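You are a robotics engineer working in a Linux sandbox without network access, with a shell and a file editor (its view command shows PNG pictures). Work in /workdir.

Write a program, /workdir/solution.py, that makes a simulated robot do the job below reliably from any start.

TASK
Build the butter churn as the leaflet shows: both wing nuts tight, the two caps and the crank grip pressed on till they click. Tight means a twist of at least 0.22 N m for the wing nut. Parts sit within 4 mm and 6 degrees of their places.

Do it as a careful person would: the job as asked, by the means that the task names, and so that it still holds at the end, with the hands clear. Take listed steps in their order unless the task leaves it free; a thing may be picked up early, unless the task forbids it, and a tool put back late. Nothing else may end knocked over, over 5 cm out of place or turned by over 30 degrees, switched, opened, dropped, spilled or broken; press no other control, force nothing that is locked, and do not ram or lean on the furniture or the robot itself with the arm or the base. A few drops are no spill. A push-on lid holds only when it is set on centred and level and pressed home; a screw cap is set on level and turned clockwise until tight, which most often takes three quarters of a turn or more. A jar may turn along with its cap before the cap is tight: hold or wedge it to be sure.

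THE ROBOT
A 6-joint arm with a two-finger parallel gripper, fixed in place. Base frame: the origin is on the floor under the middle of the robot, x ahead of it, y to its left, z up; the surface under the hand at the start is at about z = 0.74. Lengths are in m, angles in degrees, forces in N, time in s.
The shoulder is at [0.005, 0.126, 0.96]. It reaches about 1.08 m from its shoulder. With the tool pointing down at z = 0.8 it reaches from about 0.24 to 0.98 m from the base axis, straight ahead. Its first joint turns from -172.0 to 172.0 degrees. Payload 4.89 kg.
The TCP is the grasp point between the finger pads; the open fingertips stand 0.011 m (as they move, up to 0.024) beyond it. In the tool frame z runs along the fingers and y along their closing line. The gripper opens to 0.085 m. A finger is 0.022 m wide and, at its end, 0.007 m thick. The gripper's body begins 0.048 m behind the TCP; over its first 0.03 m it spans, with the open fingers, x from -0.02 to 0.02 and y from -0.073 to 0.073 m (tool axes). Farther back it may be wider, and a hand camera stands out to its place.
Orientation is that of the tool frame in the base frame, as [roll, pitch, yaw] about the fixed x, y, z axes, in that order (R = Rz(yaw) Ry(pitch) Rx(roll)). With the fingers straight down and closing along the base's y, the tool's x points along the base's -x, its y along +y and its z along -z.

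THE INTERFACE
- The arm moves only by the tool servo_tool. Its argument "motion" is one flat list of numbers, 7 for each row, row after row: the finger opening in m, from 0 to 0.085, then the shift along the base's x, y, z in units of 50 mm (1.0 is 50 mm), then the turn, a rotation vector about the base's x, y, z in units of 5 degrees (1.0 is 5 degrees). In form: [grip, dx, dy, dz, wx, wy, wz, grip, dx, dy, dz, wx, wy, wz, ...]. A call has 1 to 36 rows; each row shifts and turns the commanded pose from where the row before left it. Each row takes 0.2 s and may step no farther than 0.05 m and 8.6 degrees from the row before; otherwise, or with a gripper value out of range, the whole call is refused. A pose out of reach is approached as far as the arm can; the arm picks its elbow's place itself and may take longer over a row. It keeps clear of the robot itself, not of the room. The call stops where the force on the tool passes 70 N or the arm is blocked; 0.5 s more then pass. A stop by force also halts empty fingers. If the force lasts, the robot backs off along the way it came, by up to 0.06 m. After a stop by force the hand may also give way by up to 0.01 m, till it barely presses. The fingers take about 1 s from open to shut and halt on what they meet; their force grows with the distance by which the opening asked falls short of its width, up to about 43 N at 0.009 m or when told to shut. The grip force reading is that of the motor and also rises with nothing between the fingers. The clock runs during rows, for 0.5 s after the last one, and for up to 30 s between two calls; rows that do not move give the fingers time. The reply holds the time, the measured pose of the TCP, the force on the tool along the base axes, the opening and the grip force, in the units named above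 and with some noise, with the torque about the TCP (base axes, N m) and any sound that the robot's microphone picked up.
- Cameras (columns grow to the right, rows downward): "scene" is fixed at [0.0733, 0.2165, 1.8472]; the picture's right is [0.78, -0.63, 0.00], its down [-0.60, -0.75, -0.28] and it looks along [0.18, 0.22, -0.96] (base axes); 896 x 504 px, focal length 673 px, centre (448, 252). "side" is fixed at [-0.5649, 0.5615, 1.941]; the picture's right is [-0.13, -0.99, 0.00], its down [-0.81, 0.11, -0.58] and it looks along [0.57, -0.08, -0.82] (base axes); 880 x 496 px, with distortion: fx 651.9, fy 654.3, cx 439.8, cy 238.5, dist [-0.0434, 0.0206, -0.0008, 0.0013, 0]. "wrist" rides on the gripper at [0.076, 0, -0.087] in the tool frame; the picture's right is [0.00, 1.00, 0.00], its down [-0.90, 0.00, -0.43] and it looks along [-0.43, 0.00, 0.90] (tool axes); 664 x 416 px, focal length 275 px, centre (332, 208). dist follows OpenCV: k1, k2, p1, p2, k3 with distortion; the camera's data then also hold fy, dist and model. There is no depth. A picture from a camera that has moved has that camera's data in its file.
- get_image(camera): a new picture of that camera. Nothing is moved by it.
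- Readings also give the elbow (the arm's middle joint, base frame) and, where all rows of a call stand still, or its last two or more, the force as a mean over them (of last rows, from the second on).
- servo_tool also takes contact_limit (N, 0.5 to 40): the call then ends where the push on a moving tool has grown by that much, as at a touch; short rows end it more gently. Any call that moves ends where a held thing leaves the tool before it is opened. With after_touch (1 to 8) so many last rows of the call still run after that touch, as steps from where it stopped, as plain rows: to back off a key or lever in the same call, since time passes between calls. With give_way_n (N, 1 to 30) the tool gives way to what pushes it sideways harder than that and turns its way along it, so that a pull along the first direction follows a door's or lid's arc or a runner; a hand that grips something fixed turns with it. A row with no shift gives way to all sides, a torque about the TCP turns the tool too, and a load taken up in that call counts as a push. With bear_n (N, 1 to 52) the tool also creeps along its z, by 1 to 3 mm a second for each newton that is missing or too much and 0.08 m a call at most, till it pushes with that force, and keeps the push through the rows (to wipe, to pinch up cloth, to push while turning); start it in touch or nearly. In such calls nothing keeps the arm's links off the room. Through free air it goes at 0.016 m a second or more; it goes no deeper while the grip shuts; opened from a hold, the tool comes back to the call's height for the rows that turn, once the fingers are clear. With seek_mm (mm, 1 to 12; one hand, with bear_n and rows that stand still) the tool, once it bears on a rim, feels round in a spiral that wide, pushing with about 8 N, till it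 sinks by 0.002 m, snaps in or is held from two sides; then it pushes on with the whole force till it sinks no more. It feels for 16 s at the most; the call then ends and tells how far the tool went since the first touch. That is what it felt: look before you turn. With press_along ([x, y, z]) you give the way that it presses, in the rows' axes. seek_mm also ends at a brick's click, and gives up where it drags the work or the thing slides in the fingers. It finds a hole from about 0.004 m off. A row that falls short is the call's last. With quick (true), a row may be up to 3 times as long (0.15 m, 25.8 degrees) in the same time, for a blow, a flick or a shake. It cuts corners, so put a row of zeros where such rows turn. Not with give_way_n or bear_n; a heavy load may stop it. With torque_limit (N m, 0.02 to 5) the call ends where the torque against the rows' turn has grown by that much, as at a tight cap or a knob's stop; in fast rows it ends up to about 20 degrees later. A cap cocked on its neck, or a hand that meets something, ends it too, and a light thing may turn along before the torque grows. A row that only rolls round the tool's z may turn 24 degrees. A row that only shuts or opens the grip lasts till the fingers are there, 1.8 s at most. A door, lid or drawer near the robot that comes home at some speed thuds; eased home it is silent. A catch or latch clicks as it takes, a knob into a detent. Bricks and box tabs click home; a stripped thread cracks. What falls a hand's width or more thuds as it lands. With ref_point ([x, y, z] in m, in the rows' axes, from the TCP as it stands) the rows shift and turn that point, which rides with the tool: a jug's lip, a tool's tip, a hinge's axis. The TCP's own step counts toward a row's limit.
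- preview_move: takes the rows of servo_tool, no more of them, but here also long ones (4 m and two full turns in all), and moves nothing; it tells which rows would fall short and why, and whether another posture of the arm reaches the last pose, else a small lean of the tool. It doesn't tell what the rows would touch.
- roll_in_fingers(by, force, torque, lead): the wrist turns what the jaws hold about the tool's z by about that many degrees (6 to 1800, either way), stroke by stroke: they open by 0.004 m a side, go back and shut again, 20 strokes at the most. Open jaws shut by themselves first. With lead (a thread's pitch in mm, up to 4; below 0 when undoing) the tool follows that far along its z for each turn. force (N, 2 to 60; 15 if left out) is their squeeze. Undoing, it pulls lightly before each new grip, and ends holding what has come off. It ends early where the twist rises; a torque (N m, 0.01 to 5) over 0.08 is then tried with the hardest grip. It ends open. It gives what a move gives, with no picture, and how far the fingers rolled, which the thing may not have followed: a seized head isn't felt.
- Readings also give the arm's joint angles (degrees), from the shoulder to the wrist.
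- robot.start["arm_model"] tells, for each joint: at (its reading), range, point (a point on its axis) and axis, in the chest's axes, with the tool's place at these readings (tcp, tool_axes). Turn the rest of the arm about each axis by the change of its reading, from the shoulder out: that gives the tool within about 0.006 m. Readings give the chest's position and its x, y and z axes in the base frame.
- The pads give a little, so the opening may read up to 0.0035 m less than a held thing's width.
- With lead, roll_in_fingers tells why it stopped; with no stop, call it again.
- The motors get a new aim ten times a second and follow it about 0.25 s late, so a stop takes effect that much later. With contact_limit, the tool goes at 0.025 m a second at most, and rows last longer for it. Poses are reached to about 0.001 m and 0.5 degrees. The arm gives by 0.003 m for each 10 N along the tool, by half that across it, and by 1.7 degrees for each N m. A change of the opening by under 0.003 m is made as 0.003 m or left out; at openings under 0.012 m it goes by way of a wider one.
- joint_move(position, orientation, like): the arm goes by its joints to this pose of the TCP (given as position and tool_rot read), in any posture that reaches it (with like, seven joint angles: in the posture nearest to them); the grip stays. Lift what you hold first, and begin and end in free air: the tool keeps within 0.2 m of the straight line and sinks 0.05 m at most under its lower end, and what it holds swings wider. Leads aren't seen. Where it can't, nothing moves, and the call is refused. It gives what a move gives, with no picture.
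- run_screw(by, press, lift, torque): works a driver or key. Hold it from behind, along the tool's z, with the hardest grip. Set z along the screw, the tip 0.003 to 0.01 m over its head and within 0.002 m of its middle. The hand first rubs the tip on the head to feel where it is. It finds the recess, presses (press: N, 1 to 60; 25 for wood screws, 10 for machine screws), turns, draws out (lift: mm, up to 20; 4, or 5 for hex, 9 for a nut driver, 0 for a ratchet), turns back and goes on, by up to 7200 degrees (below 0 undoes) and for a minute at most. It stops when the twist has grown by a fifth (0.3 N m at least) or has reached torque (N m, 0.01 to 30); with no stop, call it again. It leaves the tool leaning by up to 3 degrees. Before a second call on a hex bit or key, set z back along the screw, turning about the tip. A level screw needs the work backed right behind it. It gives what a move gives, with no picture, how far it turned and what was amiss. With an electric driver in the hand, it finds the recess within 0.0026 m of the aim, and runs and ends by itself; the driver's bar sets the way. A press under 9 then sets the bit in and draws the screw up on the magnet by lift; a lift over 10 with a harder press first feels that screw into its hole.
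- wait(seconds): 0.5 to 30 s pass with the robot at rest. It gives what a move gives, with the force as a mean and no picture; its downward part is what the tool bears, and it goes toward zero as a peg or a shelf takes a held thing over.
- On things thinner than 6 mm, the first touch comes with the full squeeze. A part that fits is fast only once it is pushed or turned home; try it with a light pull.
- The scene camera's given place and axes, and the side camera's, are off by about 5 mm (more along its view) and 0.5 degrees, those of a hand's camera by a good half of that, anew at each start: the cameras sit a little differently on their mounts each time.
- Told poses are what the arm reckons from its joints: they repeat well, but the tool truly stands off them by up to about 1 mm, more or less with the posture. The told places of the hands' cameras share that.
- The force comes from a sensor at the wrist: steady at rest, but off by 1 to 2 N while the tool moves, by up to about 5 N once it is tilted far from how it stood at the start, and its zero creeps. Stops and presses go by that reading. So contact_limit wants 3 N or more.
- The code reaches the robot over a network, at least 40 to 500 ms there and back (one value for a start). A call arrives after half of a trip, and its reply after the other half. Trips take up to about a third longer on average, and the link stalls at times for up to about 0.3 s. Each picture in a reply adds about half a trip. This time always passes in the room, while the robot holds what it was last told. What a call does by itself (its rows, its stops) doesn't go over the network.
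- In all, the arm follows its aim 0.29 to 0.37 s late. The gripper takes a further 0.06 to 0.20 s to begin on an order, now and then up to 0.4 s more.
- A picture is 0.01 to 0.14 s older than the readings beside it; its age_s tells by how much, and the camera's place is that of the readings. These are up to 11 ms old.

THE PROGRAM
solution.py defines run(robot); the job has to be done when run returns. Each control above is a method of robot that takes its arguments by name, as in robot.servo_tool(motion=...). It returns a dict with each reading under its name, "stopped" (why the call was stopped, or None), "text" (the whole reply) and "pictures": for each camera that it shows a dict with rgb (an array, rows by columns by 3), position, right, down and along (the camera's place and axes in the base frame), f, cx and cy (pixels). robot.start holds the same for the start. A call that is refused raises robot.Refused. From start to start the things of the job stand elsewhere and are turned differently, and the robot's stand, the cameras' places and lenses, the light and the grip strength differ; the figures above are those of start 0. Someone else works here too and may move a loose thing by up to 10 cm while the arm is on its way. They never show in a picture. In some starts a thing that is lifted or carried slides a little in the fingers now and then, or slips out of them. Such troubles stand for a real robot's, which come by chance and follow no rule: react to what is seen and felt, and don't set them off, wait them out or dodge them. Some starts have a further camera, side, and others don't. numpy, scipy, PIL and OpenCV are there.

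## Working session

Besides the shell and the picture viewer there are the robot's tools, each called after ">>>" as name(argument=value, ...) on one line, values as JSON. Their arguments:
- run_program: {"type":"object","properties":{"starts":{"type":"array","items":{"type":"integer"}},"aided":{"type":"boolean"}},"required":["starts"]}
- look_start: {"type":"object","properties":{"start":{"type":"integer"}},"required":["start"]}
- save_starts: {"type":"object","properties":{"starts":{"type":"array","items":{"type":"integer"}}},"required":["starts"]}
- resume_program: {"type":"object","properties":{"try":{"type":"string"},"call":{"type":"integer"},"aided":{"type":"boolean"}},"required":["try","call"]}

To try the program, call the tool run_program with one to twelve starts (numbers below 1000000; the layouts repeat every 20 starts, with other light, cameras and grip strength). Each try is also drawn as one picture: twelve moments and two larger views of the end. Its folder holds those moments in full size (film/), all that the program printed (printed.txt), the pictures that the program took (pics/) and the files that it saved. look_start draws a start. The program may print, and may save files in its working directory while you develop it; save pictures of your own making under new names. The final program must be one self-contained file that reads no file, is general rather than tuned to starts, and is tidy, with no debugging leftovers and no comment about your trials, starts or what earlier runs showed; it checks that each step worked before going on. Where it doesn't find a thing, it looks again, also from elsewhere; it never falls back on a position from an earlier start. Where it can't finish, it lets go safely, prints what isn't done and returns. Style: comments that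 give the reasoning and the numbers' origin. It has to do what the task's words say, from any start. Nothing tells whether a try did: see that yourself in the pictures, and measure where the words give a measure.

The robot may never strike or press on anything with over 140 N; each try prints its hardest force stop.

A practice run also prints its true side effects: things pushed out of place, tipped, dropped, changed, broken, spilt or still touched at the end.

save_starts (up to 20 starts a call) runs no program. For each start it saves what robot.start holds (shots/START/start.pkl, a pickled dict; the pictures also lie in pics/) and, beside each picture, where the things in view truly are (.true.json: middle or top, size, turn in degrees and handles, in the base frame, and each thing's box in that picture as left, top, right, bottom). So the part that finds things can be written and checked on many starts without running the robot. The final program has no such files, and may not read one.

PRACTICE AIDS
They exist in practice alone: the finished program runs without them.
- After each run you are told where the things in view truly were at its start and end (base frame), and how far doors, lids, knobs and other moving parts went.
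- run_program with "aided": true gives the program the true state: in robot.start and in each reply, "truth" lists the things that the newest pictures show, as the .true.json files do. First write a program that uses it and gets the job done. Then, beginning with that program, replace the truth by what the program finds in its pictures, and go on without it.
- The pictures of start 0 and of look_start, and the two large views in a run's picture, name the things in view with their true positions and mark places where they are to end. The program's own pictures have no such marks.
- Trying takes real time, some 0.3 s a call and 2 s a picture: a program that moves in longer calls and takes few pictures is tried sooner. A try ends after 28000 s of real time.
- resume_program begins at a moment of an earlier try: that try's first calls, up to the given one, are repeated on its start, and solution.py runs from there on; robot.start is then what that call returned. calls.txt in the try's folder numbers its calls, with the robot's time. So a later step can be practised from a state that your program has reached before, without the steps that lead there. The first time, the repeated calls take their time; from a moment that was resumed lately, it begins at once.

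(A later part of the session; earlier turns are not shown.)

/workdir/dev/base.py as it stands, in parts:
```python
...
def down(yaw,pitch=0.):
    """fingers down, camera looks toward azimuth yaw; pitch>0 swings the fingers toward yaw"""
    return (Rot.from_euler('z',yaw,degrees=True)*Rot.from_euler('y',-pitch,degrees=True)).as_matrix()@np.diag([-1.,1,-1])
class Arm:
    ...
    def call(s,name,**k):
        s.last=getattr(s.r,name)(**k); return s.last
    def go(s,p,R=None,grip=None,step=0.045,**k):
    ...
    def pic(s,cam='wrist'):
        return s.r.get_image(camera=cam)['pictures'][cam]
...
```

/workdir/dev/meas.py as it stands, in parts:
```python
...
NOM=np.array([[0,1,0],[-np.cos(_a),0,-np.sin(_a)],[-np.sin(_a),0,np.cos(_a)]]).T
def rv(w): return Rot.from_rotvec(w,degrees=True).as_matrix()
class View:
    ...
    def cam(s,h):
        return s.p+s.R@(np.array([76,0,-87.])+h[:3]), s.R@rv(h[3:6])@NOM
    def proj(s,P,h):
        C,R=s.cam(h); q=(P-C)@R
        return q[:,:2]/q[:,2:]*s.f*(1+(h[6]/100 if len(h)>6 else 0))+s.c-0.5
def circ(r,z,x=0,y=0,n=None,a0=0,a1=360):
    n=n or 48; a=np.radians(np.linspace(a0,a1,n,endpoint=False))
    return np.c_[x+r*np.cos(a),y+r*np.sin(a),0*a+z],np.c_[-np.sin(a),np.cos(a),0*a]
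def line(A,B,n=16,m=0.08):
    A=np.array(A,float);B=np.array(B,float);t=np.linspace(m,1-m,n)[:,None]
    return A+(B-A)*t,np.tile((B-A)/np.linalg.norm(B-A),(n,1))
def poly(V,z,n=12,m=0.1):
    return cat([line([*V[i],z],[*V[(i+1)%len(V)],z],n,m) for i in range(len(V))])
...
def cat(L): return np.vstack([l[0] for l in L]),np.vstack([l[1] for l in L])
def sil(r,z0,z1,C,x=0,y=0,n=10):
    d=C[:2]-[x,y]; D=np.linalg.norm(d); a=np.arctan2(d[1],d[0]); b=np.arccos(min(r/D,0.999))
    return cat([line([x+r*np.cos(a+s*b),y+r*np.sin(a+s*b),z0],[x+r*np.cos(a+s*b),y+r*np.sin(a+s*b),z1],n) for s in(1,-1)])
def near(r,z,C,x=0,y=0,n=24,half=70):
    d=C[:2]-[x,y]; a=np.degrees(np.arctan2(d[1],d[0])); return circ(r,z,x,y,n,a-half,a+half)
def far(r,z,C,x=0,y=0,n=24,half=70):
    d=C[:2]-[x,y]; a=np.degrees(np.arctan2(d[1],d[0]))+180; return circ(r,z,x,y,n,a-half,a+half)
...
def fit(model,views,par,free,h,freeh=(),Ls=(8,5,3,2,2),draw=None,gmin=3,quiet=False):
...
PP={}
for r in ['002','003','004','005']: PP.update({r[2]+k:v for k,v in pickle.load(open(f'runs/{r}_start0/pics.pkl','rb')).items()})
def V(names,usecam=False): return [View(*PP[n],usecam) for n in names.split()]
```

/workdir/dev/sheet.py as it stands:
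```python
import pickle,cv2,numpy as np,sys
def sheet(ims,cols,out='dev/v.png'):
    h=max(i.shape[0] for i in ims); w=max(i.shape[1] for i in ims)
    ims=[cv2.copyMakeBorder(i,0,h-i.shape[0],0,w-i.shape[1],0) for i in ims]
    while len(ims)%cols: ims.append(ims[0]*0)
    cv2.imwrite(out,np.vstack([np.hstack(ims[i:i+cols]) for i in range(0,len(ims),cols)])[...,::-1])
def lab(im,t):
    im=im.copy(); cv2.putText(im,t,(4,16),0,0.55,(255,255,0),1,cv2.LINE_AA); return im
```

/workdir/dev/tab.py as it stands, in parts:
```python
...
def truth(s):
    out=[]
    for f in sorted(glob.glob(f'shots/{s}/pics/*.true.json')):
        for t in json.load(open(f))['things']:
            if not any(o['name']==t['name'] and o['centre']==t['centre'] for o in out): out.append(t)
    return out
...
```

View /workdir/dev/v.png

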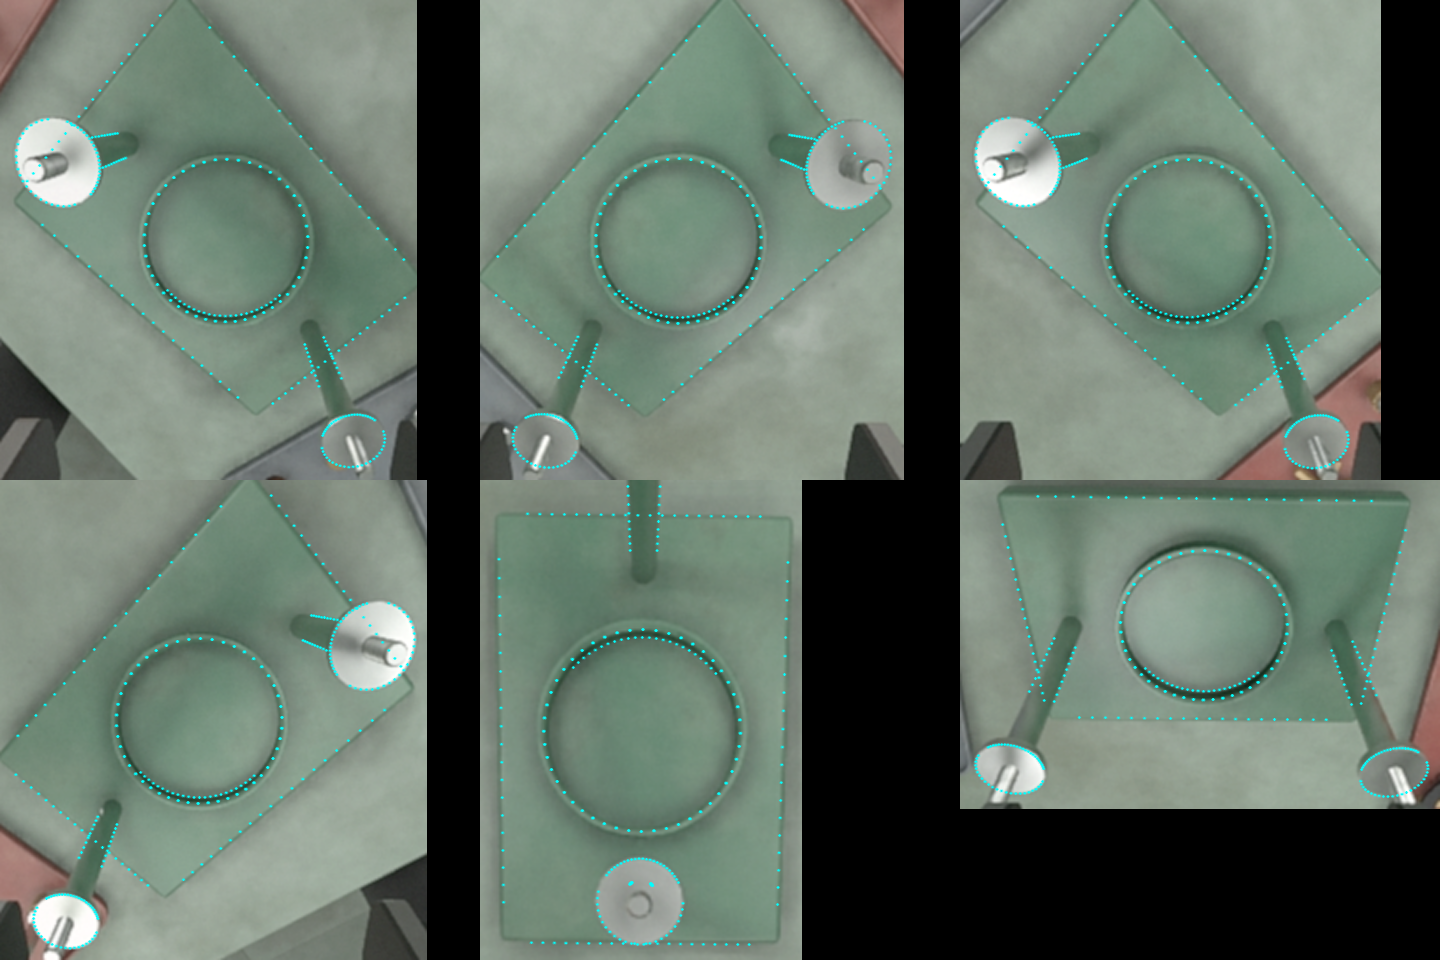

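```bash
cd /workdir; cat dev/base.py > solution.py; cat >> solution.py <<'E'
def run(robot):
    a=Arm(robot); pics={}
    def snap(n):
        pics[n]=(a.pic(),{k:v for k,v in a.last.items() if k not in('pictures','truth')})
    def e(yaw): return np.array([np.cos(np.radians(yaw)),np.sin(np.radians(yaw)),0])
    Z=np.array([0,0,1.])
    def ring(name,T,z,yaws,pitches,hi=1.0):
        T=np.array(T); a.go([*a.p[:2],hi]); a.go([*T[:2],hi],down(yaws[0]))
        for y in yaws:
            for p in pitches:
                R=down(y,p); d=(z-T[2])
                a.go(T+Z*d-e(y)*(d*np.tan(np.radians(p*0.8))-0.02*(p!=0)),R); a.call('wait',seconds=0.5); snap(f'{name}_{y}_{p}')
    ring('B',(0.45,0.2,0.755),0.85,[-110,-45,20,85,150],[0,25,-20])
    ring('Bw',(0.54,0.13,0.765),0.83,[-130,-40,50,140],[0,30])
    ring('Bn',(0.48,0.285,0.755),0.83,[-100,-45,45],[0,25])
    ring('Bb',(0.585,0.28,0.77),0.85,[-100,-45,45,135],[0,25])
    ring('stud',(0.343,0.369,0.91),0.94,[-90,-10,70,150],[0,30])
    ring('shaft',(0.098,0.51,0.91),0.94,[-70,14,104,190],[0,30])
    ring('A',(0.08,0.66,0.755),0.93,[-70,0,80,170],[0,20])
    a.go(a.p+Z*0.1)
    pickle.dump(pics,open('pics.pkl','wb'))
E
```

```text
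(no output)
```

>>> run_program(starts=[0])

```text
start 0: the program ran to its end; ended at 206 s after 198 calls; force stops 0; side effects: none; picture: runs/007_start0/film.png
truly, at the start (base frame, m): churn stand middle [0.273, 0.418, 0.83], turned -34.0 degrees; rubber seat middle [0.174, 0.703, 0.754], turned -31.0 degrees; churn pot middle [0.042, 0.778, 0.796], turned -31.0 degrees; square shaft middle [0.098, 0.51, 0.83], turned -31.0 degrees; wooden dasher middle [0.035, 0.56, 0.754], turned -31.0 degrees; wooden dasher middle [0.114, 0.613, 0.754], turned -31.0 degrees; wooden spacer middle [0.359, 0.209, 0.754], turned -43.0 degrees; splash lid middle [-0.044, 0.642, 0.754], turned -31.0 degrees; churn bridge middle [0.587, 0.285, 0.777], turned -43.0 degrees; flanged bush middle [0.403, 0.256, 0.75], turned -43.0 degrees; small gear middle [0.41, 0.161, 0.756], turned -43.0 degrees; thrust washer middle [0.454, 0.209, 0.754], turned -43.0 degrees; crank wheel middle [0.519, 0.08, 0.761], turned -43.0 degrees; wing nut middle [0.458, 0.308, 0.753], turned 27.0 degrees; wing nut middle [0.51, 0.273, 0.753], turned 27.0 degrees; shaft cap middle [0.506, 0.181, 0.751], turned -43.0 degrees
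truly, at the end (base frame, m): churn stand middle [0.273, 0.418, 0.83], turned -34.0 degrees; rubber seat middle [0.174, 0.703, 0.754], turned -31.0 degrees; churn pot middle [0.042, 0.778, 0.796], turned -31.0 degrees; square shaft middle [0.098, 0.51, 0.83], turned -31.0 degrees; wooden dasher middle [0.035, 0.56, 0.754], turned -31.0 degrees; wooden dasher middle [0.114, 0.613, 0.754], turned -31.0 degrees; wooden spacer middle [0.359, 0.209, 0.754], turned -43.0 degrees; splash lid middle [-0.044, 0.642, 0.754], turned -31.0 degrees; churn bridge middle [0.587, 0.285, 0.777], turned -43.0 degrees; flanged bush middle [0.403, 0.256, 0.75], turned -43.0 degrees; small gear middle [0.41, 0.161, 0.756], turned -43.0 degrees; thrust washer middle [0.454, 0.209, 0.754], turned -43.0 degrees; crank wheel middle [0.519, 0.08, 0.761], turned -43.0 degrees; wing nut middle [0.458, 0.308, 0.753], turned 27.0 degrees; wing nut middle [0.51, 0.273, 0.753], turned 27.0 degrees; shaft cap middle [0.506, 0.181, 0.751], turned -43.0 degrees
```

```bash
cd /workdir; sed -i "s/'002','003','004','005'/'002','003','004','005','007'/" dev/meas.py; cat >> dev/meas.py <<'E'
def G(pre,usecam=False): return V(' '.join(k for k in PP if any(k.startswith(x) for x in pre.split())),usecam)
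E
cat > dev/m2.py <<'E'
from meas import *
def m(p,C):
    return [circ(p['w_ro'],p['w_z'],p['w_x'],p['w_y']),circ(p['w_ri'],p['w_z'],p['w_x'],p['w_y'],24),
            far(p['b_ro'],p['b_z'],C,p['b_x'],p['b_y'],36,100),circ(p['b_ri'],p['b_z'],p['b_x'],p['b_y'],24),
            far(p['s_ro'],p['s_z'],C,p['s_x'],p['s_y'],24,80),circ(p['s_ri'],p['s_z'],p['s_x'],p['s_y'],24),
            circ(p['h_ri'],p['h_z'],p['h_x'],p['h_y'],24)]
par=dict(x=0,y=0,z=0,w_x=454,w_y=209,w_z=756,w_ro=13.5,w_ri=5.5,b_x=403,b_y=256,b_z=756,b_ro=12,b_ri=6,s_x=359,s_y=209,s_z=764,s_ro=11.5,s_ri=6.2,h_x=519,h_y=80,h_z=766,h_ri=5.5)
free=' '.join(k for k in par if '_' in k)
D=[]
p,h=fit(m,G('7B_'),par,' '.join(k for k in par if k[-2:] in('_x','_y')),[0,.5,-1,0,0,0],range(6),Ls=(6,4))
p,h=fit(m,G('7B_'),p,free,h,range(6),Ls=(4,3,2,2),gmin=6)
fit(m,G('7B_',True),p,free,h,range(6),Ls=(2,2),gmin=6)
fit(m,G('7B_',True),p,free,np.r_[h,0],range(7),Ls=(2,2),gmin=6)
vs=G('7B_',True)
fit(m,vs[::3],p,free.replace('w_z',''),h,range(6),Ls=(2,2),gmin=6)
fit(m,vs[1::3],p,free.replace('w_z',''),h,range(6),Ls=(2,2),gmin=6)
fit(m,vs[2::3],p,free.replace('w_z',''),h,range(6),Ls=(2,2),gmin=6)
E
time python3 dev/m2.py
```

```text
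w_x=453.63(0.01) w_y=208.58(0.01) b_x=400.82(0.04) b_y=257.21(0.05) s_x=355.57(0.06) s_y=208.13(0.06) h_x=522.31(0.11) h_y=75.50(0.10) h0=0.33(0.06) h1=0.28(0.07) h2=-6.50(0.10) h3=-0.06(0.02) h4=0.29(0.02) h5=-0.42(0.03) | med 0.33 2847
w_x=453.56(0.02) w_y=208.37(0.02) w_z=755.73(0.04) w_ro=13.03(0.02) w_ri=5.21(0.02) b_x=401.99(0.05) b_y=255.85(0.05) b_z=755.87(0.05) b_ro=11.62(0.02) b_ri=5.75(0.02) s_x=357.85(0.08) s_y=207.97(0.05) s_z=764.02(0.05) s_ro=10.92(0.03) s_ri=5.76(0.02) h_x=519.16(0.10) h_y=79.81(0.12) h_z=767.63(0.09) h_ri=4.85(0.03) h0=-0.15(0.09) h1=0.09(0.07) h2=-1.31(0.15) h3=-0.11(0.02) h4=-0.02(0.02) h5=-0.44(0.03) | med 0.155 2839
w_x=453.56(0.01) w_y=208.19(0.02) w_z=755.61(0.05) w_ro=13.00(0.02) w_ri=5.21(0.02) b_x=402.17(0.05) b_y=255.76(0.06) b_z=755.90(0.05) b_ro=11.60(0.02) b_ri=5.74(0.02) s_x=357.89(0.09) s_y=208.05(0.06) s_z=763.92(0.05) s_ro=10.87(0.03) s_ri=5.76(0.02) h_x=518.77(0.10) h_y=79.39(0.13) h_z=767.21(0.09) h_ri=4.86(0.02) h0=-0.04(0.09) h1=0.33(0.07) h2=-0.86(0.17) h3=-0.10(0.02) h4=-0.04(0.02) h5=-0.27(0.03) | med 0.167 2843
w_x=453.56(0.01) w_y=208.19(0.02) w_z=755.61(0.05) w_ro=13.01(0.02) w_ri=5.21(0.02) b_x=402.16(0.05) b_y=255.77(0.06) b_z=755.91(0.05) b_ro=11.61(0.02) b_ri=5.74(0.02) s_x=357.89(0.09) s_y=208.05(0.06) s_z=763.96(0.06) s_ro=10.87(0.03) s_ri=5.76(0.02) h_x=518.78(0.10) h_y=79.38(0.13) h_z=767.23(0.10) h_ri=4.86(0.02) h0=-0.13(0.13) h1=0.32(0.07) h2=-0.74(0.21) h3=-0.10(0.02) h4=-0.03(0.02) h5=-0.27(0.03) h6=-0.10(0.10) | med 0.168 2843
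w_x=455.28(0.26) w_y=208.56(0.32) w_ro=14.66(0.44) w_ri=5.83(0.18) b_x=405.77(2.37) b_y=269.34(2.21) b_z=756.37(0.11) b_ro=13.03(0.39) b_ri=6.39(0.19) s_x=349.16(3.18) s_y=223.46(2.54) s_z=765.28(0.32) s_ro=12.15(0.37) s_ri=6.47(0.19) h_x=507.36(4.22) h_y=55.53(4.26) h_z=769.09(0.67) h_ri=5.44(0.17) h0=8.55(2.69) h1=12.31(2.14) h2=-22.84(6.09) h3=-0.09(0.04) h4=-0.14(0.04) h5=7.80(1.45) | med 0.12 947
w_x=455.19(0.39) w_y=208.99(0.37) w_ro=15.37(0.61) w_ri=6.10(0.25) b_x=400.46(2.78) b_y=270.63(3.45) b_z=755.91(0.07) b_ro=13.60(0.54) b_ri=6.87(0.27) s_x=343.28(4.11) s_y=220.00(3.75) s_z=765.51(0.41) s_ro=12.70(0.50) s_ri=6.85(0.27) h_x=515.79(5.12) h_y=51.25(6.55) h_z=769.89(0.61) h_ri=5.65(0.23) h0=7.95(2.23) h1=14.62(4.88) h2=-32.06(8.22) h3=2.37(0.82) h4=-0.08(0.03) h5=4.88(1.72) | med 0.168 946
w_x=454.54(0.51) w_y=208.70(0.45) w_ro=14.22(0.71) w_ri=5.73(0.28) b_x=401.79(3.41) b_y=265.01(4.24) b_z=753.99(1.28) b_ro=12.75(0.63) b_ri=6.35(0.32) s_x=349.80(4.85) s_y=215.91(4.75) s_z=763.65(1.41) s_ro=11.96(0.59) s_ri=6.30(0.32) h_x=516.28(6.69) h_y=62.34(7.35) h_z=766.97(3.58) h_ri=5.38(0.26) h0=6.16(3.44) h1=0.31(0.34) h2=-18.59(10.29) h3=-1.38(0.89) h4=-0.14(0.05) h5=3.53(2.44) | med 0.101 948
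real	0m10.868s
user	0m19.490s
sys	0m0.350s
```

```bash
cd /workdir; cat > dev/m3.py <<'E'
from meas import *
h=np.array([-0.1,0.3,-1,-0.1,-0.03,-0.3])
ims=[]
for g,tip in [(0.085,11),(0.045,21.7),(0.02,23.9)]:
    v=V(f'5g{g}')[0]; w=PP[f'5g{g}'][1]['gripper_width']*1000
    x0,y0,x1,y1,s=140,200,345,416,3
    im=cv2.resize((255*(v.rgb[y0:y1,x0:x1]/255)**.5).astype(np.uint8),None,fx=s,fy=s,interpolation=cv2.INTER_CUBIC)
    for sg in(1,-1):
      for x in(-11,11):
        for y in(w/2,w/2+6.5):
          for z in(tip,tip-37.5):
            uv=v.proj((v.p+v.R@[x,sg*y,z])[None],h)[0]; q=(uv-[x0,y0]+.5)*s-.5
            cv2.circle(im,(int(q[0]*16),int(q[1]*16)),28,(255,0,0) if x>0 else (0,255,255),-1,cv2.LINE_AA,4)
    ims.append(im)
sheet(ims,3)
E
python3 dev/m3.py
```

```text
(no output)
```

View /workdir/dev/v.png

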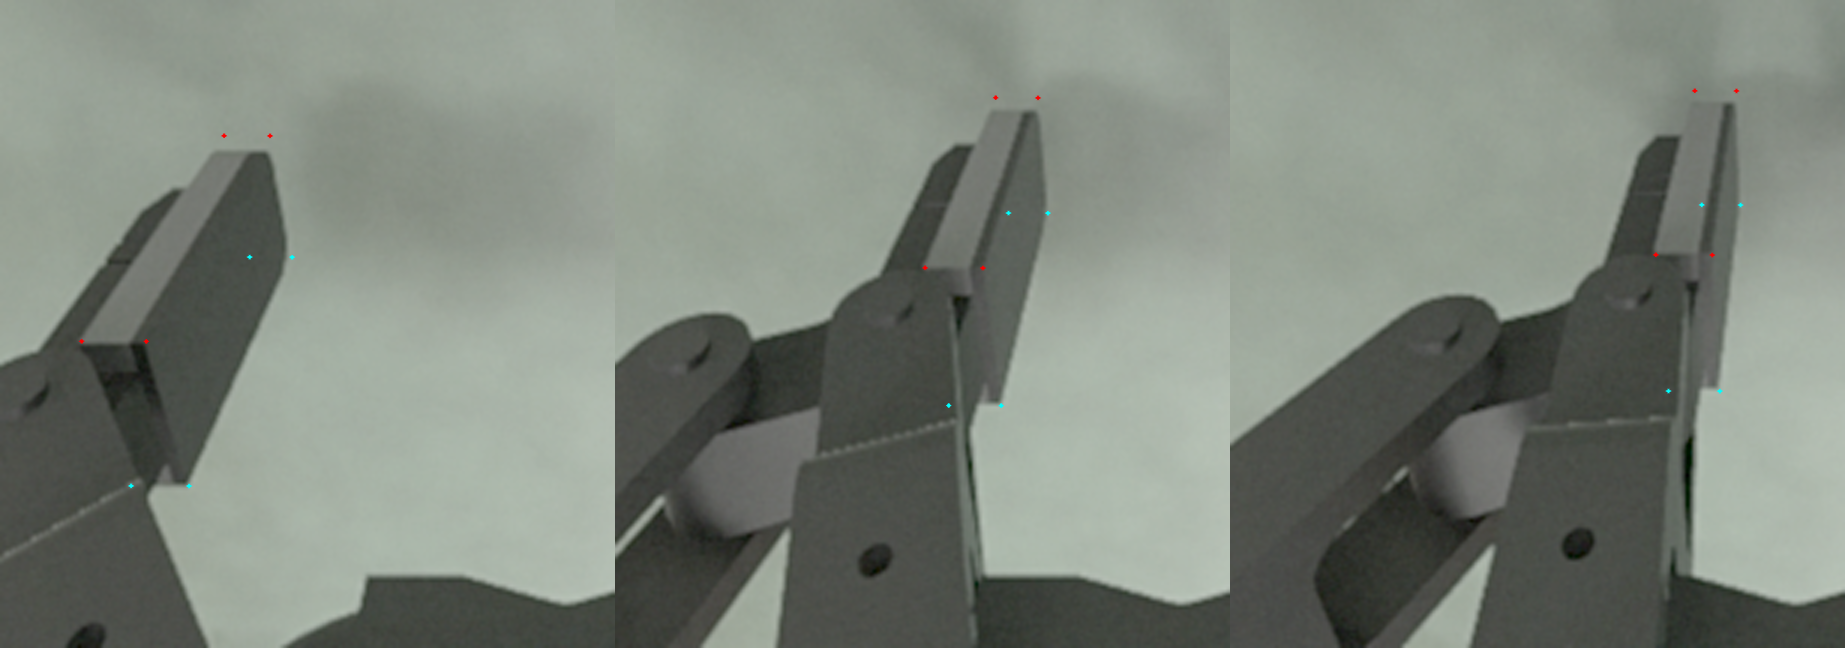

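>>> save_starts(starts=[20,21,22,23,24,25,26,27,28,29,30,31,32,33,34,35,36,37,38,39])

```text
shots/20: start.pkl, pics/000_scene.true.json, pics/000_wrist.true.json, pics/000_side.true.json
shots/21: start.pkl, pics/000_scene.true.json, pics/000_wrist.true.json, pics/000_side.true.json
shots/22: start.pkl, pics/000_scene.true.json, pics/000_wrist.true.json, pics/000_side.true.json
shots/23: start.pkl, pics/000_scene.true.json, pics/000_wrist.true.json, pics/000_side.true.json
shots/24: start.pkl, pics/000_scene.true.json, pics/000_wrist.true.json, pics/000_side.true.json
shots/25: start.pkl, pics/000_scene.true.json, pics/000_wrist.true.json, pics/000_side.true.json
shots/26: start.pkl, pics/000_scene.true.json, pics/000_wrist.true.json, pics/000_side.true.json
shots/27: start.pkl, pics/000_scene.true.json, pics/000_wrist.true.json, pics/000_side.true.json
shots/28: start.pkl, pics/000_scene.true.json, pics/000_wrist.true.json, pics/000_side.true.json
shots/29: start.pkl, pics/000_scene.true.json, pics/000_wrist.true.json, pics/000_side.true.json
shots/30: start.pkl, pics/000_scene.true.json, pics/000_wrist.true.json, pics/000_side.true.json
shots/31: start.pkl, pics/000_scene.true.json, pics/000_wrist.true.json, pics/000_side.true.json
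shots/32: start.pkl, pics/000_scene.true.json, pics/000_wrist.true.json, pics/000_side.true.json
shots/33: start.pkl, pics/000_scene.true.json, pics/000_wrist.true.json, pics/000_side.true.json
shots/34: start.pkl, pics/000_scene.true.json, pics/000_wrist.true.json, pics/000_side.true.json
shots/35: start.pkl, pics/000_scene.true.json, pics/000_wrist.true.json, pics/000_side.true.json
shots/36: start.pkl, pics/000_scene.true.json, pics/000_wrist.true.json, pics/000_side.true.json
shots/37: start.pkl, pics/000_scene.true.json, pics/000_wrist.true.json, pics/000_side.true.json
shots/38: start.pkl, pics/000_scene.true.json, pics/000_wrist.true.json, pics/000_side.true.json
shots/39: start.pkl, pics/000_scene.true.json, pics/000_wrist.true.json, pics/000_side.true.json
```

>>> save_starts(starts=[40,41,42,43,44,45,46,47,48,49,50,51,52,53,54,55,56,57,58,59])

```text
shots/40: start.pkl, pics/000_scene.true.json, pics/000_wrist.true.json, pics/000_side.true.json
shots/41: start.pkl, pics/000_scene.true.json, pics/000_wrist.true.json, pics/000_side.true.json
shots/42: start.pkl, pics/000_scene.true.json, pics/000_wrist.true.json, pics/000_side.true.json
shots/43: start.pkl, pics/000_scene.true.json, pics/000_wrist.true.json, pics/000_side.true.json
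shots/44: start.pkl, pics/000_scene.true.json, pics/000_wrist.true.json, pics/000_side.true.json
shots/45: start.pkl, pics/000_scene.true.json, pics/000_wrist.true.json, pics/000_side.true.json
shots/46: start.pkl, pics/000_scene.true.json, pics/000_wrist.true.json, pics/000_side.true.json
shots/47: start.pkl, pics/000_scene.true.json, pics/000_wrist.true.json, pics/000_side.true.json
shots/48: start.pkl, pics/000_scene.true.json, pics/000_wrist.true.json, pics/000_side.true.json
shots/49: start.pkl, pics/000_scene.true.json, pics/000_wrist.true.json, pics/000_side.true.json
shots/50: start.pkl, pics/000_scene.true.json, pics/000_wrist.true.json, pics/000_side.true.json
shots/51: start.pkl, pics/000_scene.true.json, pics/000_wrist.true.json, pics/000_side.true.json
shots/52: start.pkl, pics/000_scene.true.json, pics/000_wrist.true.json, pics/000_side.true.json
shots/53: start.pkl, pics/000_scene.true.json, pics/000_wrist.true.json, pics/000_side.true.json
shots/54: start.pkl, pics/000_scene.true.json, pics/000_wrist.true.json, pics/000_side.true.json
shots/55: start.pkl, pics/000_scene.true.json, pics/000_wrist.true.json, pics/000_side.true.json
shots/56: start.pkl, pics/000_scene.true.json, pics/000_wrist.true.json, pics/000_side.true.json
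shots/57: start.pkl, pics/000_scene.true.json, pics/000_wrist.true.json, pics/000_side.true.json
shots/58: start.pkl, pics/000_scene.true.json, pics/000_wrist.true.json, pics/000_side.true.json
shots/59: start.pkl, pics/000_scene.true.json, pics/000_wrist.true.json, pics/000_side.true.json
```

```bash
cd /workdir; cat > dev/m3.py <<'E'
from meas import *
ims=np.array([v.rgb for v in G('7 5spin 3')],float)
im=np.percentile(ims,85,axis=0)
x0,y0,x1,y1,s=0,230,340,416,4
im=cv2.resize((255*(im[y0:y1,x0:x1]/255)**.6).astype(np.uint8),None,fx=s,fy=s,interpolation=cv2.INTER_CUBIC)
for x in range(0,340,20): cv2.putText(im,str(x),(x*s,12),0,.4,(255,0,0)); im[14:20,x*s+2]=(255,0,0)
for y in range(240,416,20): cv2.putText(im,str(y),(1320,(y-y0)*s+5),0,.4,(255,0,0)); im[(y-y0)*s+2,1305:1318]=(255,0,0)
sheet([im],1)
E
python3 dev/m3.py; python3 - <<'E'
import pickle,json,sys
sys.path.insert(0,'/workdir/dev'); import os; os.chdir('/workdir')
from tab import truth
for s in [1,21,41,3,23,43]:
    d=pickle.load(open(f'shots/{s}/start.pkl','rb')); T=truth(s)
    print(s,list(d['pictures']),d['position'],[(t['name'],t['centre'],t['yaw']) for t in T if t['name'] in('churn stand','churn bridge','churn pot')])
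print([s for s in range(60) if 'side' not in pickle.load(open(f'shots/{s}/start.pkl','rb'))['pictures']])
print(set(t['name'] for s in range(60) for t in truth(s)))
E
```

```text
1 ['scene', 'wrist', 'side'] [0.2495, 0.5124, 1.0725] [('churn stand', [0.343, 0.44, 0.83], -44.0), ('churn pot', [0.133, 0.757, 0.796], -42.0), ('churn bridge', [0.74, 0.284, 0.776], 59.0)]
21 ['scene', 'wrist', 'side'] [0.5601, 0.018, 1.0793] [('churn stand', [0.343, 0.44, 0.83], -44.0), ('churn pot', [0.133, 0.757, 0.796], -42.0), ('churn bridge', [0.74, 0.284, 0.776], 59.0)]
41 ['scene', 'wrist', 'side'] [0.5202, 0.2072, 1.032] [('churn stand', [0.343, 0.44, 0.83], -44.0), ('churn pot', [0.133, 0.757, 0.796], -42.0), ('churn bridge', [0.74, 0.284, 0.776], 59.0)]
3 ['scene', 'wrist', 'side'] [0.3287, 0.5546, 1.019] [('churn stand', [0.474, 0.486, 0.83], -49.0), ('churn pot', [0.254, 0.824, 0.796], 136.0), ('churn bridge', [0.855, 0.362, 0.777], 142.0)]
23 ['scene', 'wrist', 'side'] [0.5974, -0.0717, 1.0918] [('churn stand', [0.474, 0.486, 0.83], -49.0), ('churn pot', [0.254, 0.824, 0.796], 136.0), ('churn bridge', [0.855, 0.362, 0.777], 142.0)]
43 ['scene', 'wrist', 'side'] [0.3594, 0.2654, 1.0308] [('churn stand', [0.474, 0.486, 0.83], -49.0), ('churn pot', [0.254, 0.824, 0.796], 136.0), ('churn bridge', [0.855, 0.362, 0.777], 142.0)]
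[]
{'small gear', 'wooden dasher', 'wooden spacer', 'square shaft', 'wing nut', 'rubber seat', 'flanged bush', 'thrust washer', 'splash lid', 'crank wheel', 'churn bridge', 'churn stand', 'shaft cap', 'churn pot'}
```

View /workdir/dev/v.png

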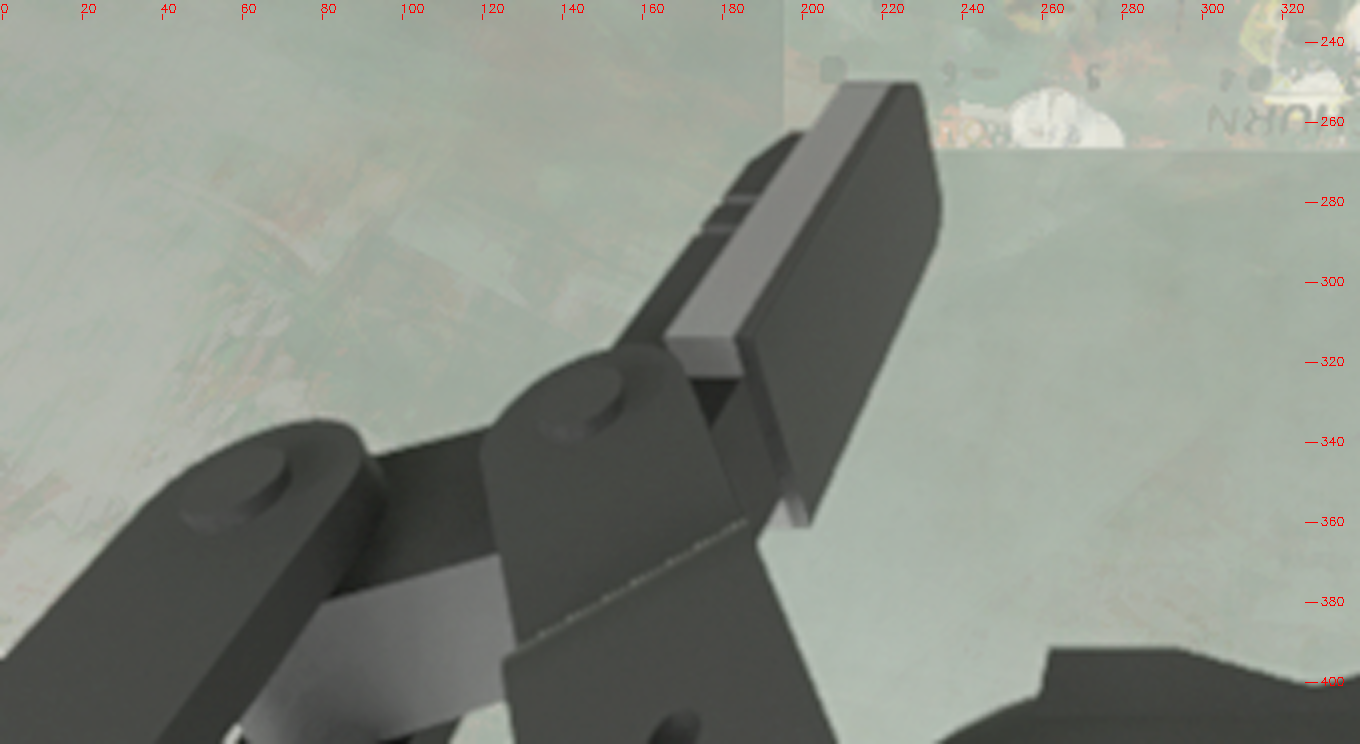

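```bash
cd /workdir; cat > dev/m4.py <<'E'
from meas import *
from scipy.sparse import lil_matrix
C0=np.array([76.33,0,-86.66]); f=275.4; c=np.array([331.5,207.5])
def pr(P,h): q=(P-C0-h[:3])@(rv(h[3:6])@NOM); return q[:,:2]/q[:,2:]*f+c
h0=np.array([-0.4,0.3,-1.3,-0.1,-0.03,-0.3])
def back(u,v,ax,val):
    d=rv(h0[3:])@NOM@np.array([(u-c[0])/f,(v-c[1])/f,1]); o=C0+h0[:3]; return o+d*(val-o[ax])/d[ax]
S=[((232,293),(203,357),0,-11,0),((213,250.3),(226,250.3),0,11,0),((230,255),(234,275),1,-42.55,0),((191,369),(205,407),0,19.5,1),((266,391.5),(290,391.5),0,25,1),((8,386),(35,356),0,13.5,1),((98,342.5),(117,337.5),0,7,1),((156,312),(171,292),0,7,1),((299,393.3),(322,399.5),0,25,1)]
E0=np.array([[back(*a,ax,v),back(*b,ax,v)] for a,b,ax,v,_ in S]); print(E0.reshape(-1,6))
sgn=np.array([1,-1,1])
def ends(x):
    E=[]
    for (A,B),(o1,o2,dz),s in zip(E0,x.reshape(-1,3),S):
        n=np.cross(A-C0,B-C0); n/=np.linalg.norm(n)
        E.append([C0+(A-C0)*(1+dz*s[4])+n*o1,C0+(B-C0)*(1+dz*s[4])+n*o2])
    return np.array(E)
def pts(E):
    L=[line(A*m,B*m,10,0) for m in([1,1,1],sgn) for A,B in E]; return cat(L)
imgs=[cv2.GaussianBlur(pickle.load(open(f'shots/{s}/start.pkl','rb'))['pictures']['wrist']['rgb'].astype(np.float32),(0,0),.7) for s in range(60)]
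imgs[0]=cv2.GaussianBlur(np.percentile(np.array([v.rgb for v in G('7')],float),70,axis=0).astype(np.float32),(0,0),.7)
# outward side: left half edges were listed in mixed directions, so take it from the picture
P,T=pts(E0); uv=pr(P,h0); t=pr(P+T*.1,h0)-uv; t/=np.linalg.norm(t,axis=1)[:,None]; nn=np.c_[t[:,1],-t[:,0]]
g=imgs[0].mean(2); val=lambda q:map_coordinates(g,[q[:,1],q[:,0]],order=1,mode='nearest'); out=np.sign((val(uv+2*nn)-val(uv-2*nn)).reshape(-1,10).mean(1)).repeat(10); print(out[::10])
def srch(im,uv,nn,L):
    t=np.arange(-L-1,L+1.01,.5); q=uv[:,None]+nn[:,None]*t[None,:,None]; p=map_coordinates(im.mean(2),[q[...,1],q[...,0]],order=1,mode='nearest')
    g=(p[:,2:]-p[:,:-2])/(p[:,2:]+p[:,:-2]+20)**(L>3); t=t[1:-1]; i=np.clip(np.argmax(g*np.exp(-.5*(t/L)**2),1),1,len(t)-2); r=np.arange(len(i)); a,b,c=g[r,i-1],g[r,i],g[r,i+1]
    return t[i]+np.clip(.25*(a-c)/np.minimum(a-2*b+c,-1e-6),-.5,.5),(p[r,i+2]-p[r,i])
def obs(im,E,h,L):
    P,T=pts(E); uv=pr(P,h); t=pr(P+T*.1,h)-uv; t/=np.linalg.norm(t,axis=1)[:,None]; nn=np.c_[t[:,1],-t[:,0]]*out[:,None]
    d,g=srch(im,uv,nn,L); return uv+nn*d[:,None],nn,np.clip(g/12,0,1)*(uv[:,1]<412)*(abs(uv[:,0]-332)<329)
sig=np.array([2,2,2,.2,.2,.2,.3])
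H=np.zeros((60,7)); x=np.zeros(3*len(S))
def one(im,E,h,Ls):
    P=pts(E)[0]
    for L in Ls:
        o,nn,w=obs(im,E,h,L); h=least_squares(lambda h:np.r_[(((pr(P,h)-o)*nn).sum(1)+h[6])*w,h/sig*.2],h,loss='cauchy',f_scale=max(.2,L/8)).x
    return h
for it in range(3):
    E=ends(x)
    for s in range(60): H[s]=one(imgs[s],E,H[s],(16,10,6,3,2) if it==0 else (6,3,2))
    O=[obs(imgs[s],E,H[s],2) for s in range(60)]; n=len(O[0][0])
    def res(z):
        P=pts(ends(z[:len(x)]))[0]; HH=z[len(x):].reshape(60,7)
        return np.r_[np.concatenate([np.r_[(((pr(P,h)-o)*nn).sum(1)+h[6])*w,h/sig*.3] for h,(o,nn,w) in zip(HH,O)]),z[:len(x)]*.01]
    sp=lil_matrix((60*(n+7)+len(x),len(x)+420)); sp[:,:len(x)]=1
    for s in range(60): sp[s*(n+7):(s+1)*(n+7),len(x)+7*s:len(x)+7*s+7]=1
    r=least_squares(res,np.r_[x,H.ravel()],jac_sparsity=sp,loss='soft_l1',f_scale=.2,x_scale='jac',max_nfev=25); x=r.x[:len(x)]; H=r.x[len(x):].reshape(60,7)
    print(np.median(abs(r.fun)),x.reshape(-1,3).T,'\nmean',H.mean(0),'\nstd',H.std(0),'\nh0',H[0])
print(ends(x).reshape(-1,6)); print(H[:12]); pickle.dump((ends(x),H),open('dev/hand.pkl','wb'))
print([round(float(np.median(abs(r.fun[s*(n+7):s*(n+7)+n]))),2) for s in range(60)])
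E
time python3 dev/m4.py
```

```text
[[-11.   -43.19   6.05 -11.   -43.11 -24.79]
 [ 11.   -48.     6.96  11.   -42.67   6.99]
 [  6.77 -42.55   9.66  -4.2  -42.55   9.97]
 [ 19.5  -29.26 -49.73  19.5  -23.21 -57.19]
 [ 25.   -11.09 -57.62  25.    -6.8  -57.62]
 [ 13.5  -71.12 -49.67  13.5  -72.17 -42.41]
 [  7.   -65.89 -33.44   7.   -61.66 -31.76]
 [  7.   -55.85 -22.13   7.   -55.79 -13.01]
 [ 25.    -5.16 -57.93  25.    -1.04 -58.96]]
[ 1.  1.  1.  1.  1.  1.  1.  1.  1. -1. -1. -1. -1. -1. -1. -1. -1. -1.]
0.10623597575912033 [[-0.42 -0.16 -0.25  0.11 -0.24 -0.1  -0.06 -0.16 -0.28]
 [-0.38  0.02 -0.13 -0.14 -0.23 -0.02 -0.01 -0.2  -0.2 ]
 [ 0.    0.    0.    0.05  0.28  0.03 -0.    0.    0.28]] 
mean [-0.3  -0.23 -0.91  0.06  0.06  0.01 -0.02] 
std [2.25 2.26 2.68 0.85 0.68 0.61 0.34] 
h0 [-0.52  0.53 -1.32 -0.09 -0.11 -0.15 -0.07]
0.08955020846443314 [[-0.41 -0.2  -0.27  0.1  -0.28 -0.1  -0.09 -0.16 -0.32]
 [-0.39  0.   -0.15 -0.16 -0.27 -0.01 -0.03 -0.2  -0.24]
 [ 0.    0.    0.    0.05  0.29  0.03 -0.    0.    0.29]] 
mean [-0.3  -0.28 -0.93  0.04  0.06  0.   -0.01] 
std [2.25 2.08 2.9  0.51 0.63 0.66 0.24] 
h0 [-0.56  0.53 -1.35 -0.09 -0.07 -0.15 -0.1 ]
0.08816674661498597 [[-0.41 -0.19 -0.26  0.1  -0.29 -0.1  -0.09 -0.15 -0.32]
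 [-0.39  0.01 -0.14 -0.16 -0.28 -0.01 -0.03 -0.2  -0.24]
 [ 0.    0.    0.    0.05  0.29  0.03 -0.    0.    0.29]] 
mean [-0.35 -0.31 -1.06  0.01  0.09  0.01 -0.01] 
std [2.13 1.81 3.08 0.23 0.52 0.58 0.14] 
h0 [-0.55  0.54 -1.33 -0.09 -0.09 -0.15 -0.1 ]
[[-11.18 -42.82   6.05 -11.17 -42.76 -24.79]
 [ 11.15 -48.     7.07  10.99 -42.67   6.98]
 [  6.78 -42.31   9.77  -4.19 -42.42  10.03]
 [ 16.67 -30.8  -47.96  16.68 -24.24 -55.63]
 [ 10.19 -14.32 -48.92  10.18  -8.79 -48.92]
 [ 12.   -72.96 -48.76  11.93 -73.98 -41.3 ]
 [  7.35 -65.65 -33.6    7.3  -61.41 -31.96]
 [  7.01 -56.03 -22.05   7.04 -56.02 -12.91]
 [ 10.17  -6.6  -49.27  10.14  -1.29 -50.67]]
[[-0.55  0.54 -1.33 -0.09 -0.09 -0.15 -0.1 ]
 [-3.55 -0.06  3.94  0.03  0.82  0.36 -0.31]
 [-0.61 -0.62  2.15  0.12 -0.13 -0.08 -0.01]
 [ 2.32 -0.67  1.1  -0.04  0.08 -0.22  0.05]
 [-2.32  0.8  -3.93 -0.02  0.27  0.13 -0.18]
 [-0.39 -2.95  0.27 -0.13 -0.01 -0.07  0.02]
 [ 0.05 -0.11  0.43  0.33 -0.02  0.2   0.03]
 [ 1.34 -4.59 -2.82  0.05 -0.17  0.34  0.  ]
 [-2.32 -1.73 -0.06  0.38  0.19  0.11  0.09]
 [-0.6  -0.31 -0.21 -0.12 -0.09  0.2   0.05]
 [-2.49 -1.9   0.4   0.15 -0.1  -0.19  0.13]
 [ 2.99 -0.47 -0.65 -0.03 -0.22 -0.07 -0.01]]
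[0.07, 0.1, 0.07, 0.08, 0.11, 0.09, 0.07, 0.09, 0.1, 0.09, 0.1, 0.06, 0.03, 0.08, 0.09, 0.09, 0.12, 0.07, 0.14, 0.09, 0.08, 0.11, 0.07, 0.11, 0.09, 0.06, 0.1, 0.11, 0.1, 0.12, 0.09, 0.08, 0.06, 0.08, 0.06, 0.06, 0.11, 0.1, 0.07, 0.11, 0.08, 0.06, 0.09, 0.02, 0.08, 0.15, 0.06, 0.07, 0.11, 0.07, 0.1, 0.12, 0.11, 0.1, 0.09, 0.09, 0.1, 0.1, 0.07, 0.07]
real	0m21.450s
user	0m27.703s
sys	0m1.301s
```

```bash
cd /workdir; cat >> dev/meas.py <<'E'
H0=np.array([-0.22,0.54,-0.99,-0.09,-0.09,-0.15])
def close(vs,P,dmax=260):
    out=[]
    for v in vs:
        uv=v.proj(np.array([P],float),H0)[0]
        if np.linalg.norm(v.cam(H0)[0]-P)<dmax and 40<uv[0]<620 and 25<uv[1] and (uv[1]<215 or (abs(uv[0]-332)<60 and uv[1]<340)): out.append(v)
    return sorted(out,key=lambda v:np.linalg.norm(v.cam(H0)[0]-P))
def M(name,model,pre,par,free,D,zc=10,dmax=260,n=2,Ls=(5,4,3,2,2),pick=None,**k):
    vs=close(G(pre),np.array([par['x'],par['y'],par['z']+zc]),dmax); print(name,len(vs),end=': ')
    if pick: vs=[vs[i] for i in pick]+[v for i,v in enumerate(vs) if i not in pick]
    return fit(model,vs,par,free,H0,Ls=Ls,draw=(D,n,300),**k)[0]
def sq(a,z,n=8): return poly(np.array([[1,0],[0,1],[-1,0],[0,-1]])*a/2**.5,z,n,.2)
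def cyl(r,z0,z1,C,x=0,y=0): return cat([far(r,z1,C,x,y),near(r,z1,C,x,y),near(r,z0,C,x,y),sil(r,z0,z1,C,x,y)])
E
cat > dev/m5.py <<'E'
from meas import *
D=[]
M('washer',lambda p,C:[circ(p['r'],p['h']),circ(p['ri'],p['h'])],'7B',dict(x=453.6,y=208.3,z=744,r=13,ri=5.2,h=12),'x y r ri h',D)
M('bush',lambda p,C:[circ(p['r'],p['h']),circ(p['ri'],p['h']),near(p['r'],p['h2'],C,half=50),near(p['rb'],p['h0'],C,half=40)],'7B',dict(x=402.1,y=255.8,z=744,r=11.6,ri=5.7,h=12,h2=9,rb=8,h0=0),'x y r ri h h2',D,pick=[2,5])
M('spacer',lambda p,C:[cyl(p['r'],p['h0'],p['h'],C),circ(p['ri'],p['h'])],'7B',dict(x=358,y=208,z=744,r=11,ri=5.7,h=20,h0=0),'x y r ri h h0',D)
M('cap',lambda p,C:[sil(p['r'],1,11,C),near(p['r'],p['h0'],C),far(p['rt'],p['h'],C)],'7B',dict(x=506,y=181,z=744,r=8.5,rt=7.5,h=15,h0=0),'x y r rt h h0',D,pick=[1,4])
M('black',lambda p,C:[sil(p['r'],1,11,C),near(p['r'],p['h0'],C),far(p['rt'],p['h'],C)],'7B',dict(x=571,y=177,z=744,r=10,rt=9,h=15,h0=0),'x y r rt h h0',D,Ls=(14,10,6,4,3,2))
M('grip',lambda p,C:[sil(p['r'],1,30,C),near(p['r'],p['h0'],C),far(p['rt'],p['h'],C)],'7B',dict(x=612,y=138,z=744,r=9,rt=8,h=38,h0=0),'x y r rt h h0',D,Ls=(14,10,6,4,3,2),zc=20,pick=[1,4])
def teeth(n,rr,rp,rt,wr,wp,wt,z,ph):
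    L=[]
    for i in range(n):
        R=rv([0,0,ph+360*i/n])
        for s in(1,-1): L+=[line(R@[rr,s*wr/2,z],R@[rp,s*wp/2,z],2,.35),line(R@[rp,s*wp/2,z],R@[rt,s*wt/2,z],2,.3)]
        L+=[line(R@[rt,-.1,z],R@[rt,.1,z],1,.5),line(R@rv([0,0,180/n])@[rr,-.1,z],R@rv([0,0,180/n])@[rr,.1,z],1,.5)]
    return cat(L)
M('gear hub',lambda p,C:[circ(p['r'],p['h']),sq(p['a'],p['h'])],'7B',dict(x=409.6,y=160.6,z=744,yaw=-43,r=10,a=8.8,h=23.5),'x y yaw r a h',D)
g=dict(x=409.6,y=160.6,z=744,yaw=-43,rr=11.5,rp=14.4,rt=16.8,wr=3.6,wp=3.2,wt=1.2,h=12)
fit(lambda p,C:[teeth(12,p['rr'],p['rp'],p['rt'],p['wr'],p['wp'],p['wt'],p['h'],0)],V('3gear_top 2B')+close(G('7B'),np.array([409.6,160.6,755]),200),g,'x y yaw rr rt wr wp wt h',H0,Ls=(3,2,2),draw=(D,1,300))
M('wheel hub',lambda p,C:[far(p['r'],p['h'],C,half=90),circ(p['ri'],p['h']),circ(p['rp']-.5,p['hp'],0,p['py']),sil(p['rp'],14,30,C,0,p['py'])],'7B',dict(x=519,y=79.7,z=744,yaw=-43,r=12,ri=4.9,h=23.5,rp=4,hp=34,py=-25),'x y yaw r ri h rp hp py',D)
g=dict(x=519,y=79.7,z=744,yaw=-43,rr=33.5,rp=36,rt=38.8,wr=4,wp=3.3,wt=1.4,h=12)
fit(lambda p,C:[teeth(30,p['rr'],p['rp'],p['rt'],p['wr'],p['wp'],p['wt'],p['h'],0)],V('3wheel_top')+close(G('7B'),np.array([519,79.7,755]),200),g,'x y yaw rr rt wr wp wt h',H0,Ls=(3,2,2),draw=(D,1,300))
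for x,y in[(458,308),(510,273)]:
  M('nut',lambda p,C:[circ(p['r'],p['h'],a0=30,a1=150,n=12),circ(p['r'],p['h'],a0=210,a1=330,n=12),circ(p['ri'],p['h'])]+[line([s*11,t*p['w']/2,p['hw']],[s*16,t*p['w']/2,p['hw']],5) for s in(1,-1) for t in(1,-1)],'7B',dict(x=x,y=y,z=744,yaw=27,r=8,ri=4.2,h=10,w=4,hw=16),'x y yaw r ri h w hw',D)
sheet(D,6)
E
time python3 dev/m5.py
```

```text
washer 23: x=453.60(0.01) y=208.33(0.01) r=12.98(0.01) ri=5.19(0.01) h=12.21(0.02) | med 0.201 2197
bush 15: x=402.41(0.01) y=255.95(0.01) r=11.64(0.01) ri=5.78(0.01) h=12.07(0.03) h2=11.87(0.04) | med 0.224 2060
spacer 13: x=358.17(0.02) y=208.44(0.01) r=10.83(0.01) ri=5.76(0.01) h=20.37(0.03) h0=1.17(0.07) | med 0.267 1820
cap 24: x=505.48(0.01) y=180.49(0.01) r=8.25(0.02) rt=7.94(0.04) h=14.15(0.06) h0=0.80(0.04) | med 0.243 1579
black 17: x=578.09(0.02) y=188.08(0.02) r=10.69(0.02) rt=10.79(0.05) h=13.34(0.07) h0=0.69(0.04) | med 0.201 1156
grip 6: x=611.85(0.05) y=141.58(0.07) r=2.04(0.04) rt=6.53(0.18) h=38.01(0.22) h0=2.53(0.21) | med 0.389 213
gear hub 16: x=409.33(0.02) y=160.80(0.01) yaw=-42.82(0.50) r=9.67(0.02) a=8.13(0.03) h=23.80(0.03) | med 0.26 1278
x=409.39(0.02) y=160.82(0.01) yaw=-42.97(0.05) rr=11.67(0.04) rt=17.24(0.03) wr=4.29(0.09) wp=3.67(0.07) wt=1.64(0.09) h=12.47(0.03) | med 0.191 803
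wheel hub 6: x=518.35(0.02) y=79.87(0.02) yaw=-42.96(0.06) r=12.45(0.03) ri=4.94(0.01) h=23.99(0.03) rp=3.61(0.01) hp=34.60(0.03) py=-25.88(0.03) | med 0.189 802
x=518.34(0.01) y=79.93(0.01) yaw=-42.94(0.01) rr=34.07(0.03) rt=39.64(0.03) wr=4.14(0.05) wp=4.00(0.05) wt=1.86(0.05) h=12.39(0.02) | med 0.196 1422
nut 13: x=457.15(0.02) y=307.42(0.02) yaw=27.06(0.09) r=8.20(0.02) ri=3.88(0.01) h=11.14(0.02) w=3.68(0.04) hw=18.05(0.05) | med 0.221 1175
nut 18: x=509.32(0.02) y=272.51(0.01) yaw=27.15(0.08) r=8.20(0.02) ri=3.87(0.01) h=11.17(0.02) w=3.73(0.04) hw=18.07(0.05) | med 0.217 1648
real	0m16.672s
user	0m21.665s
sys	0m0.416s
```

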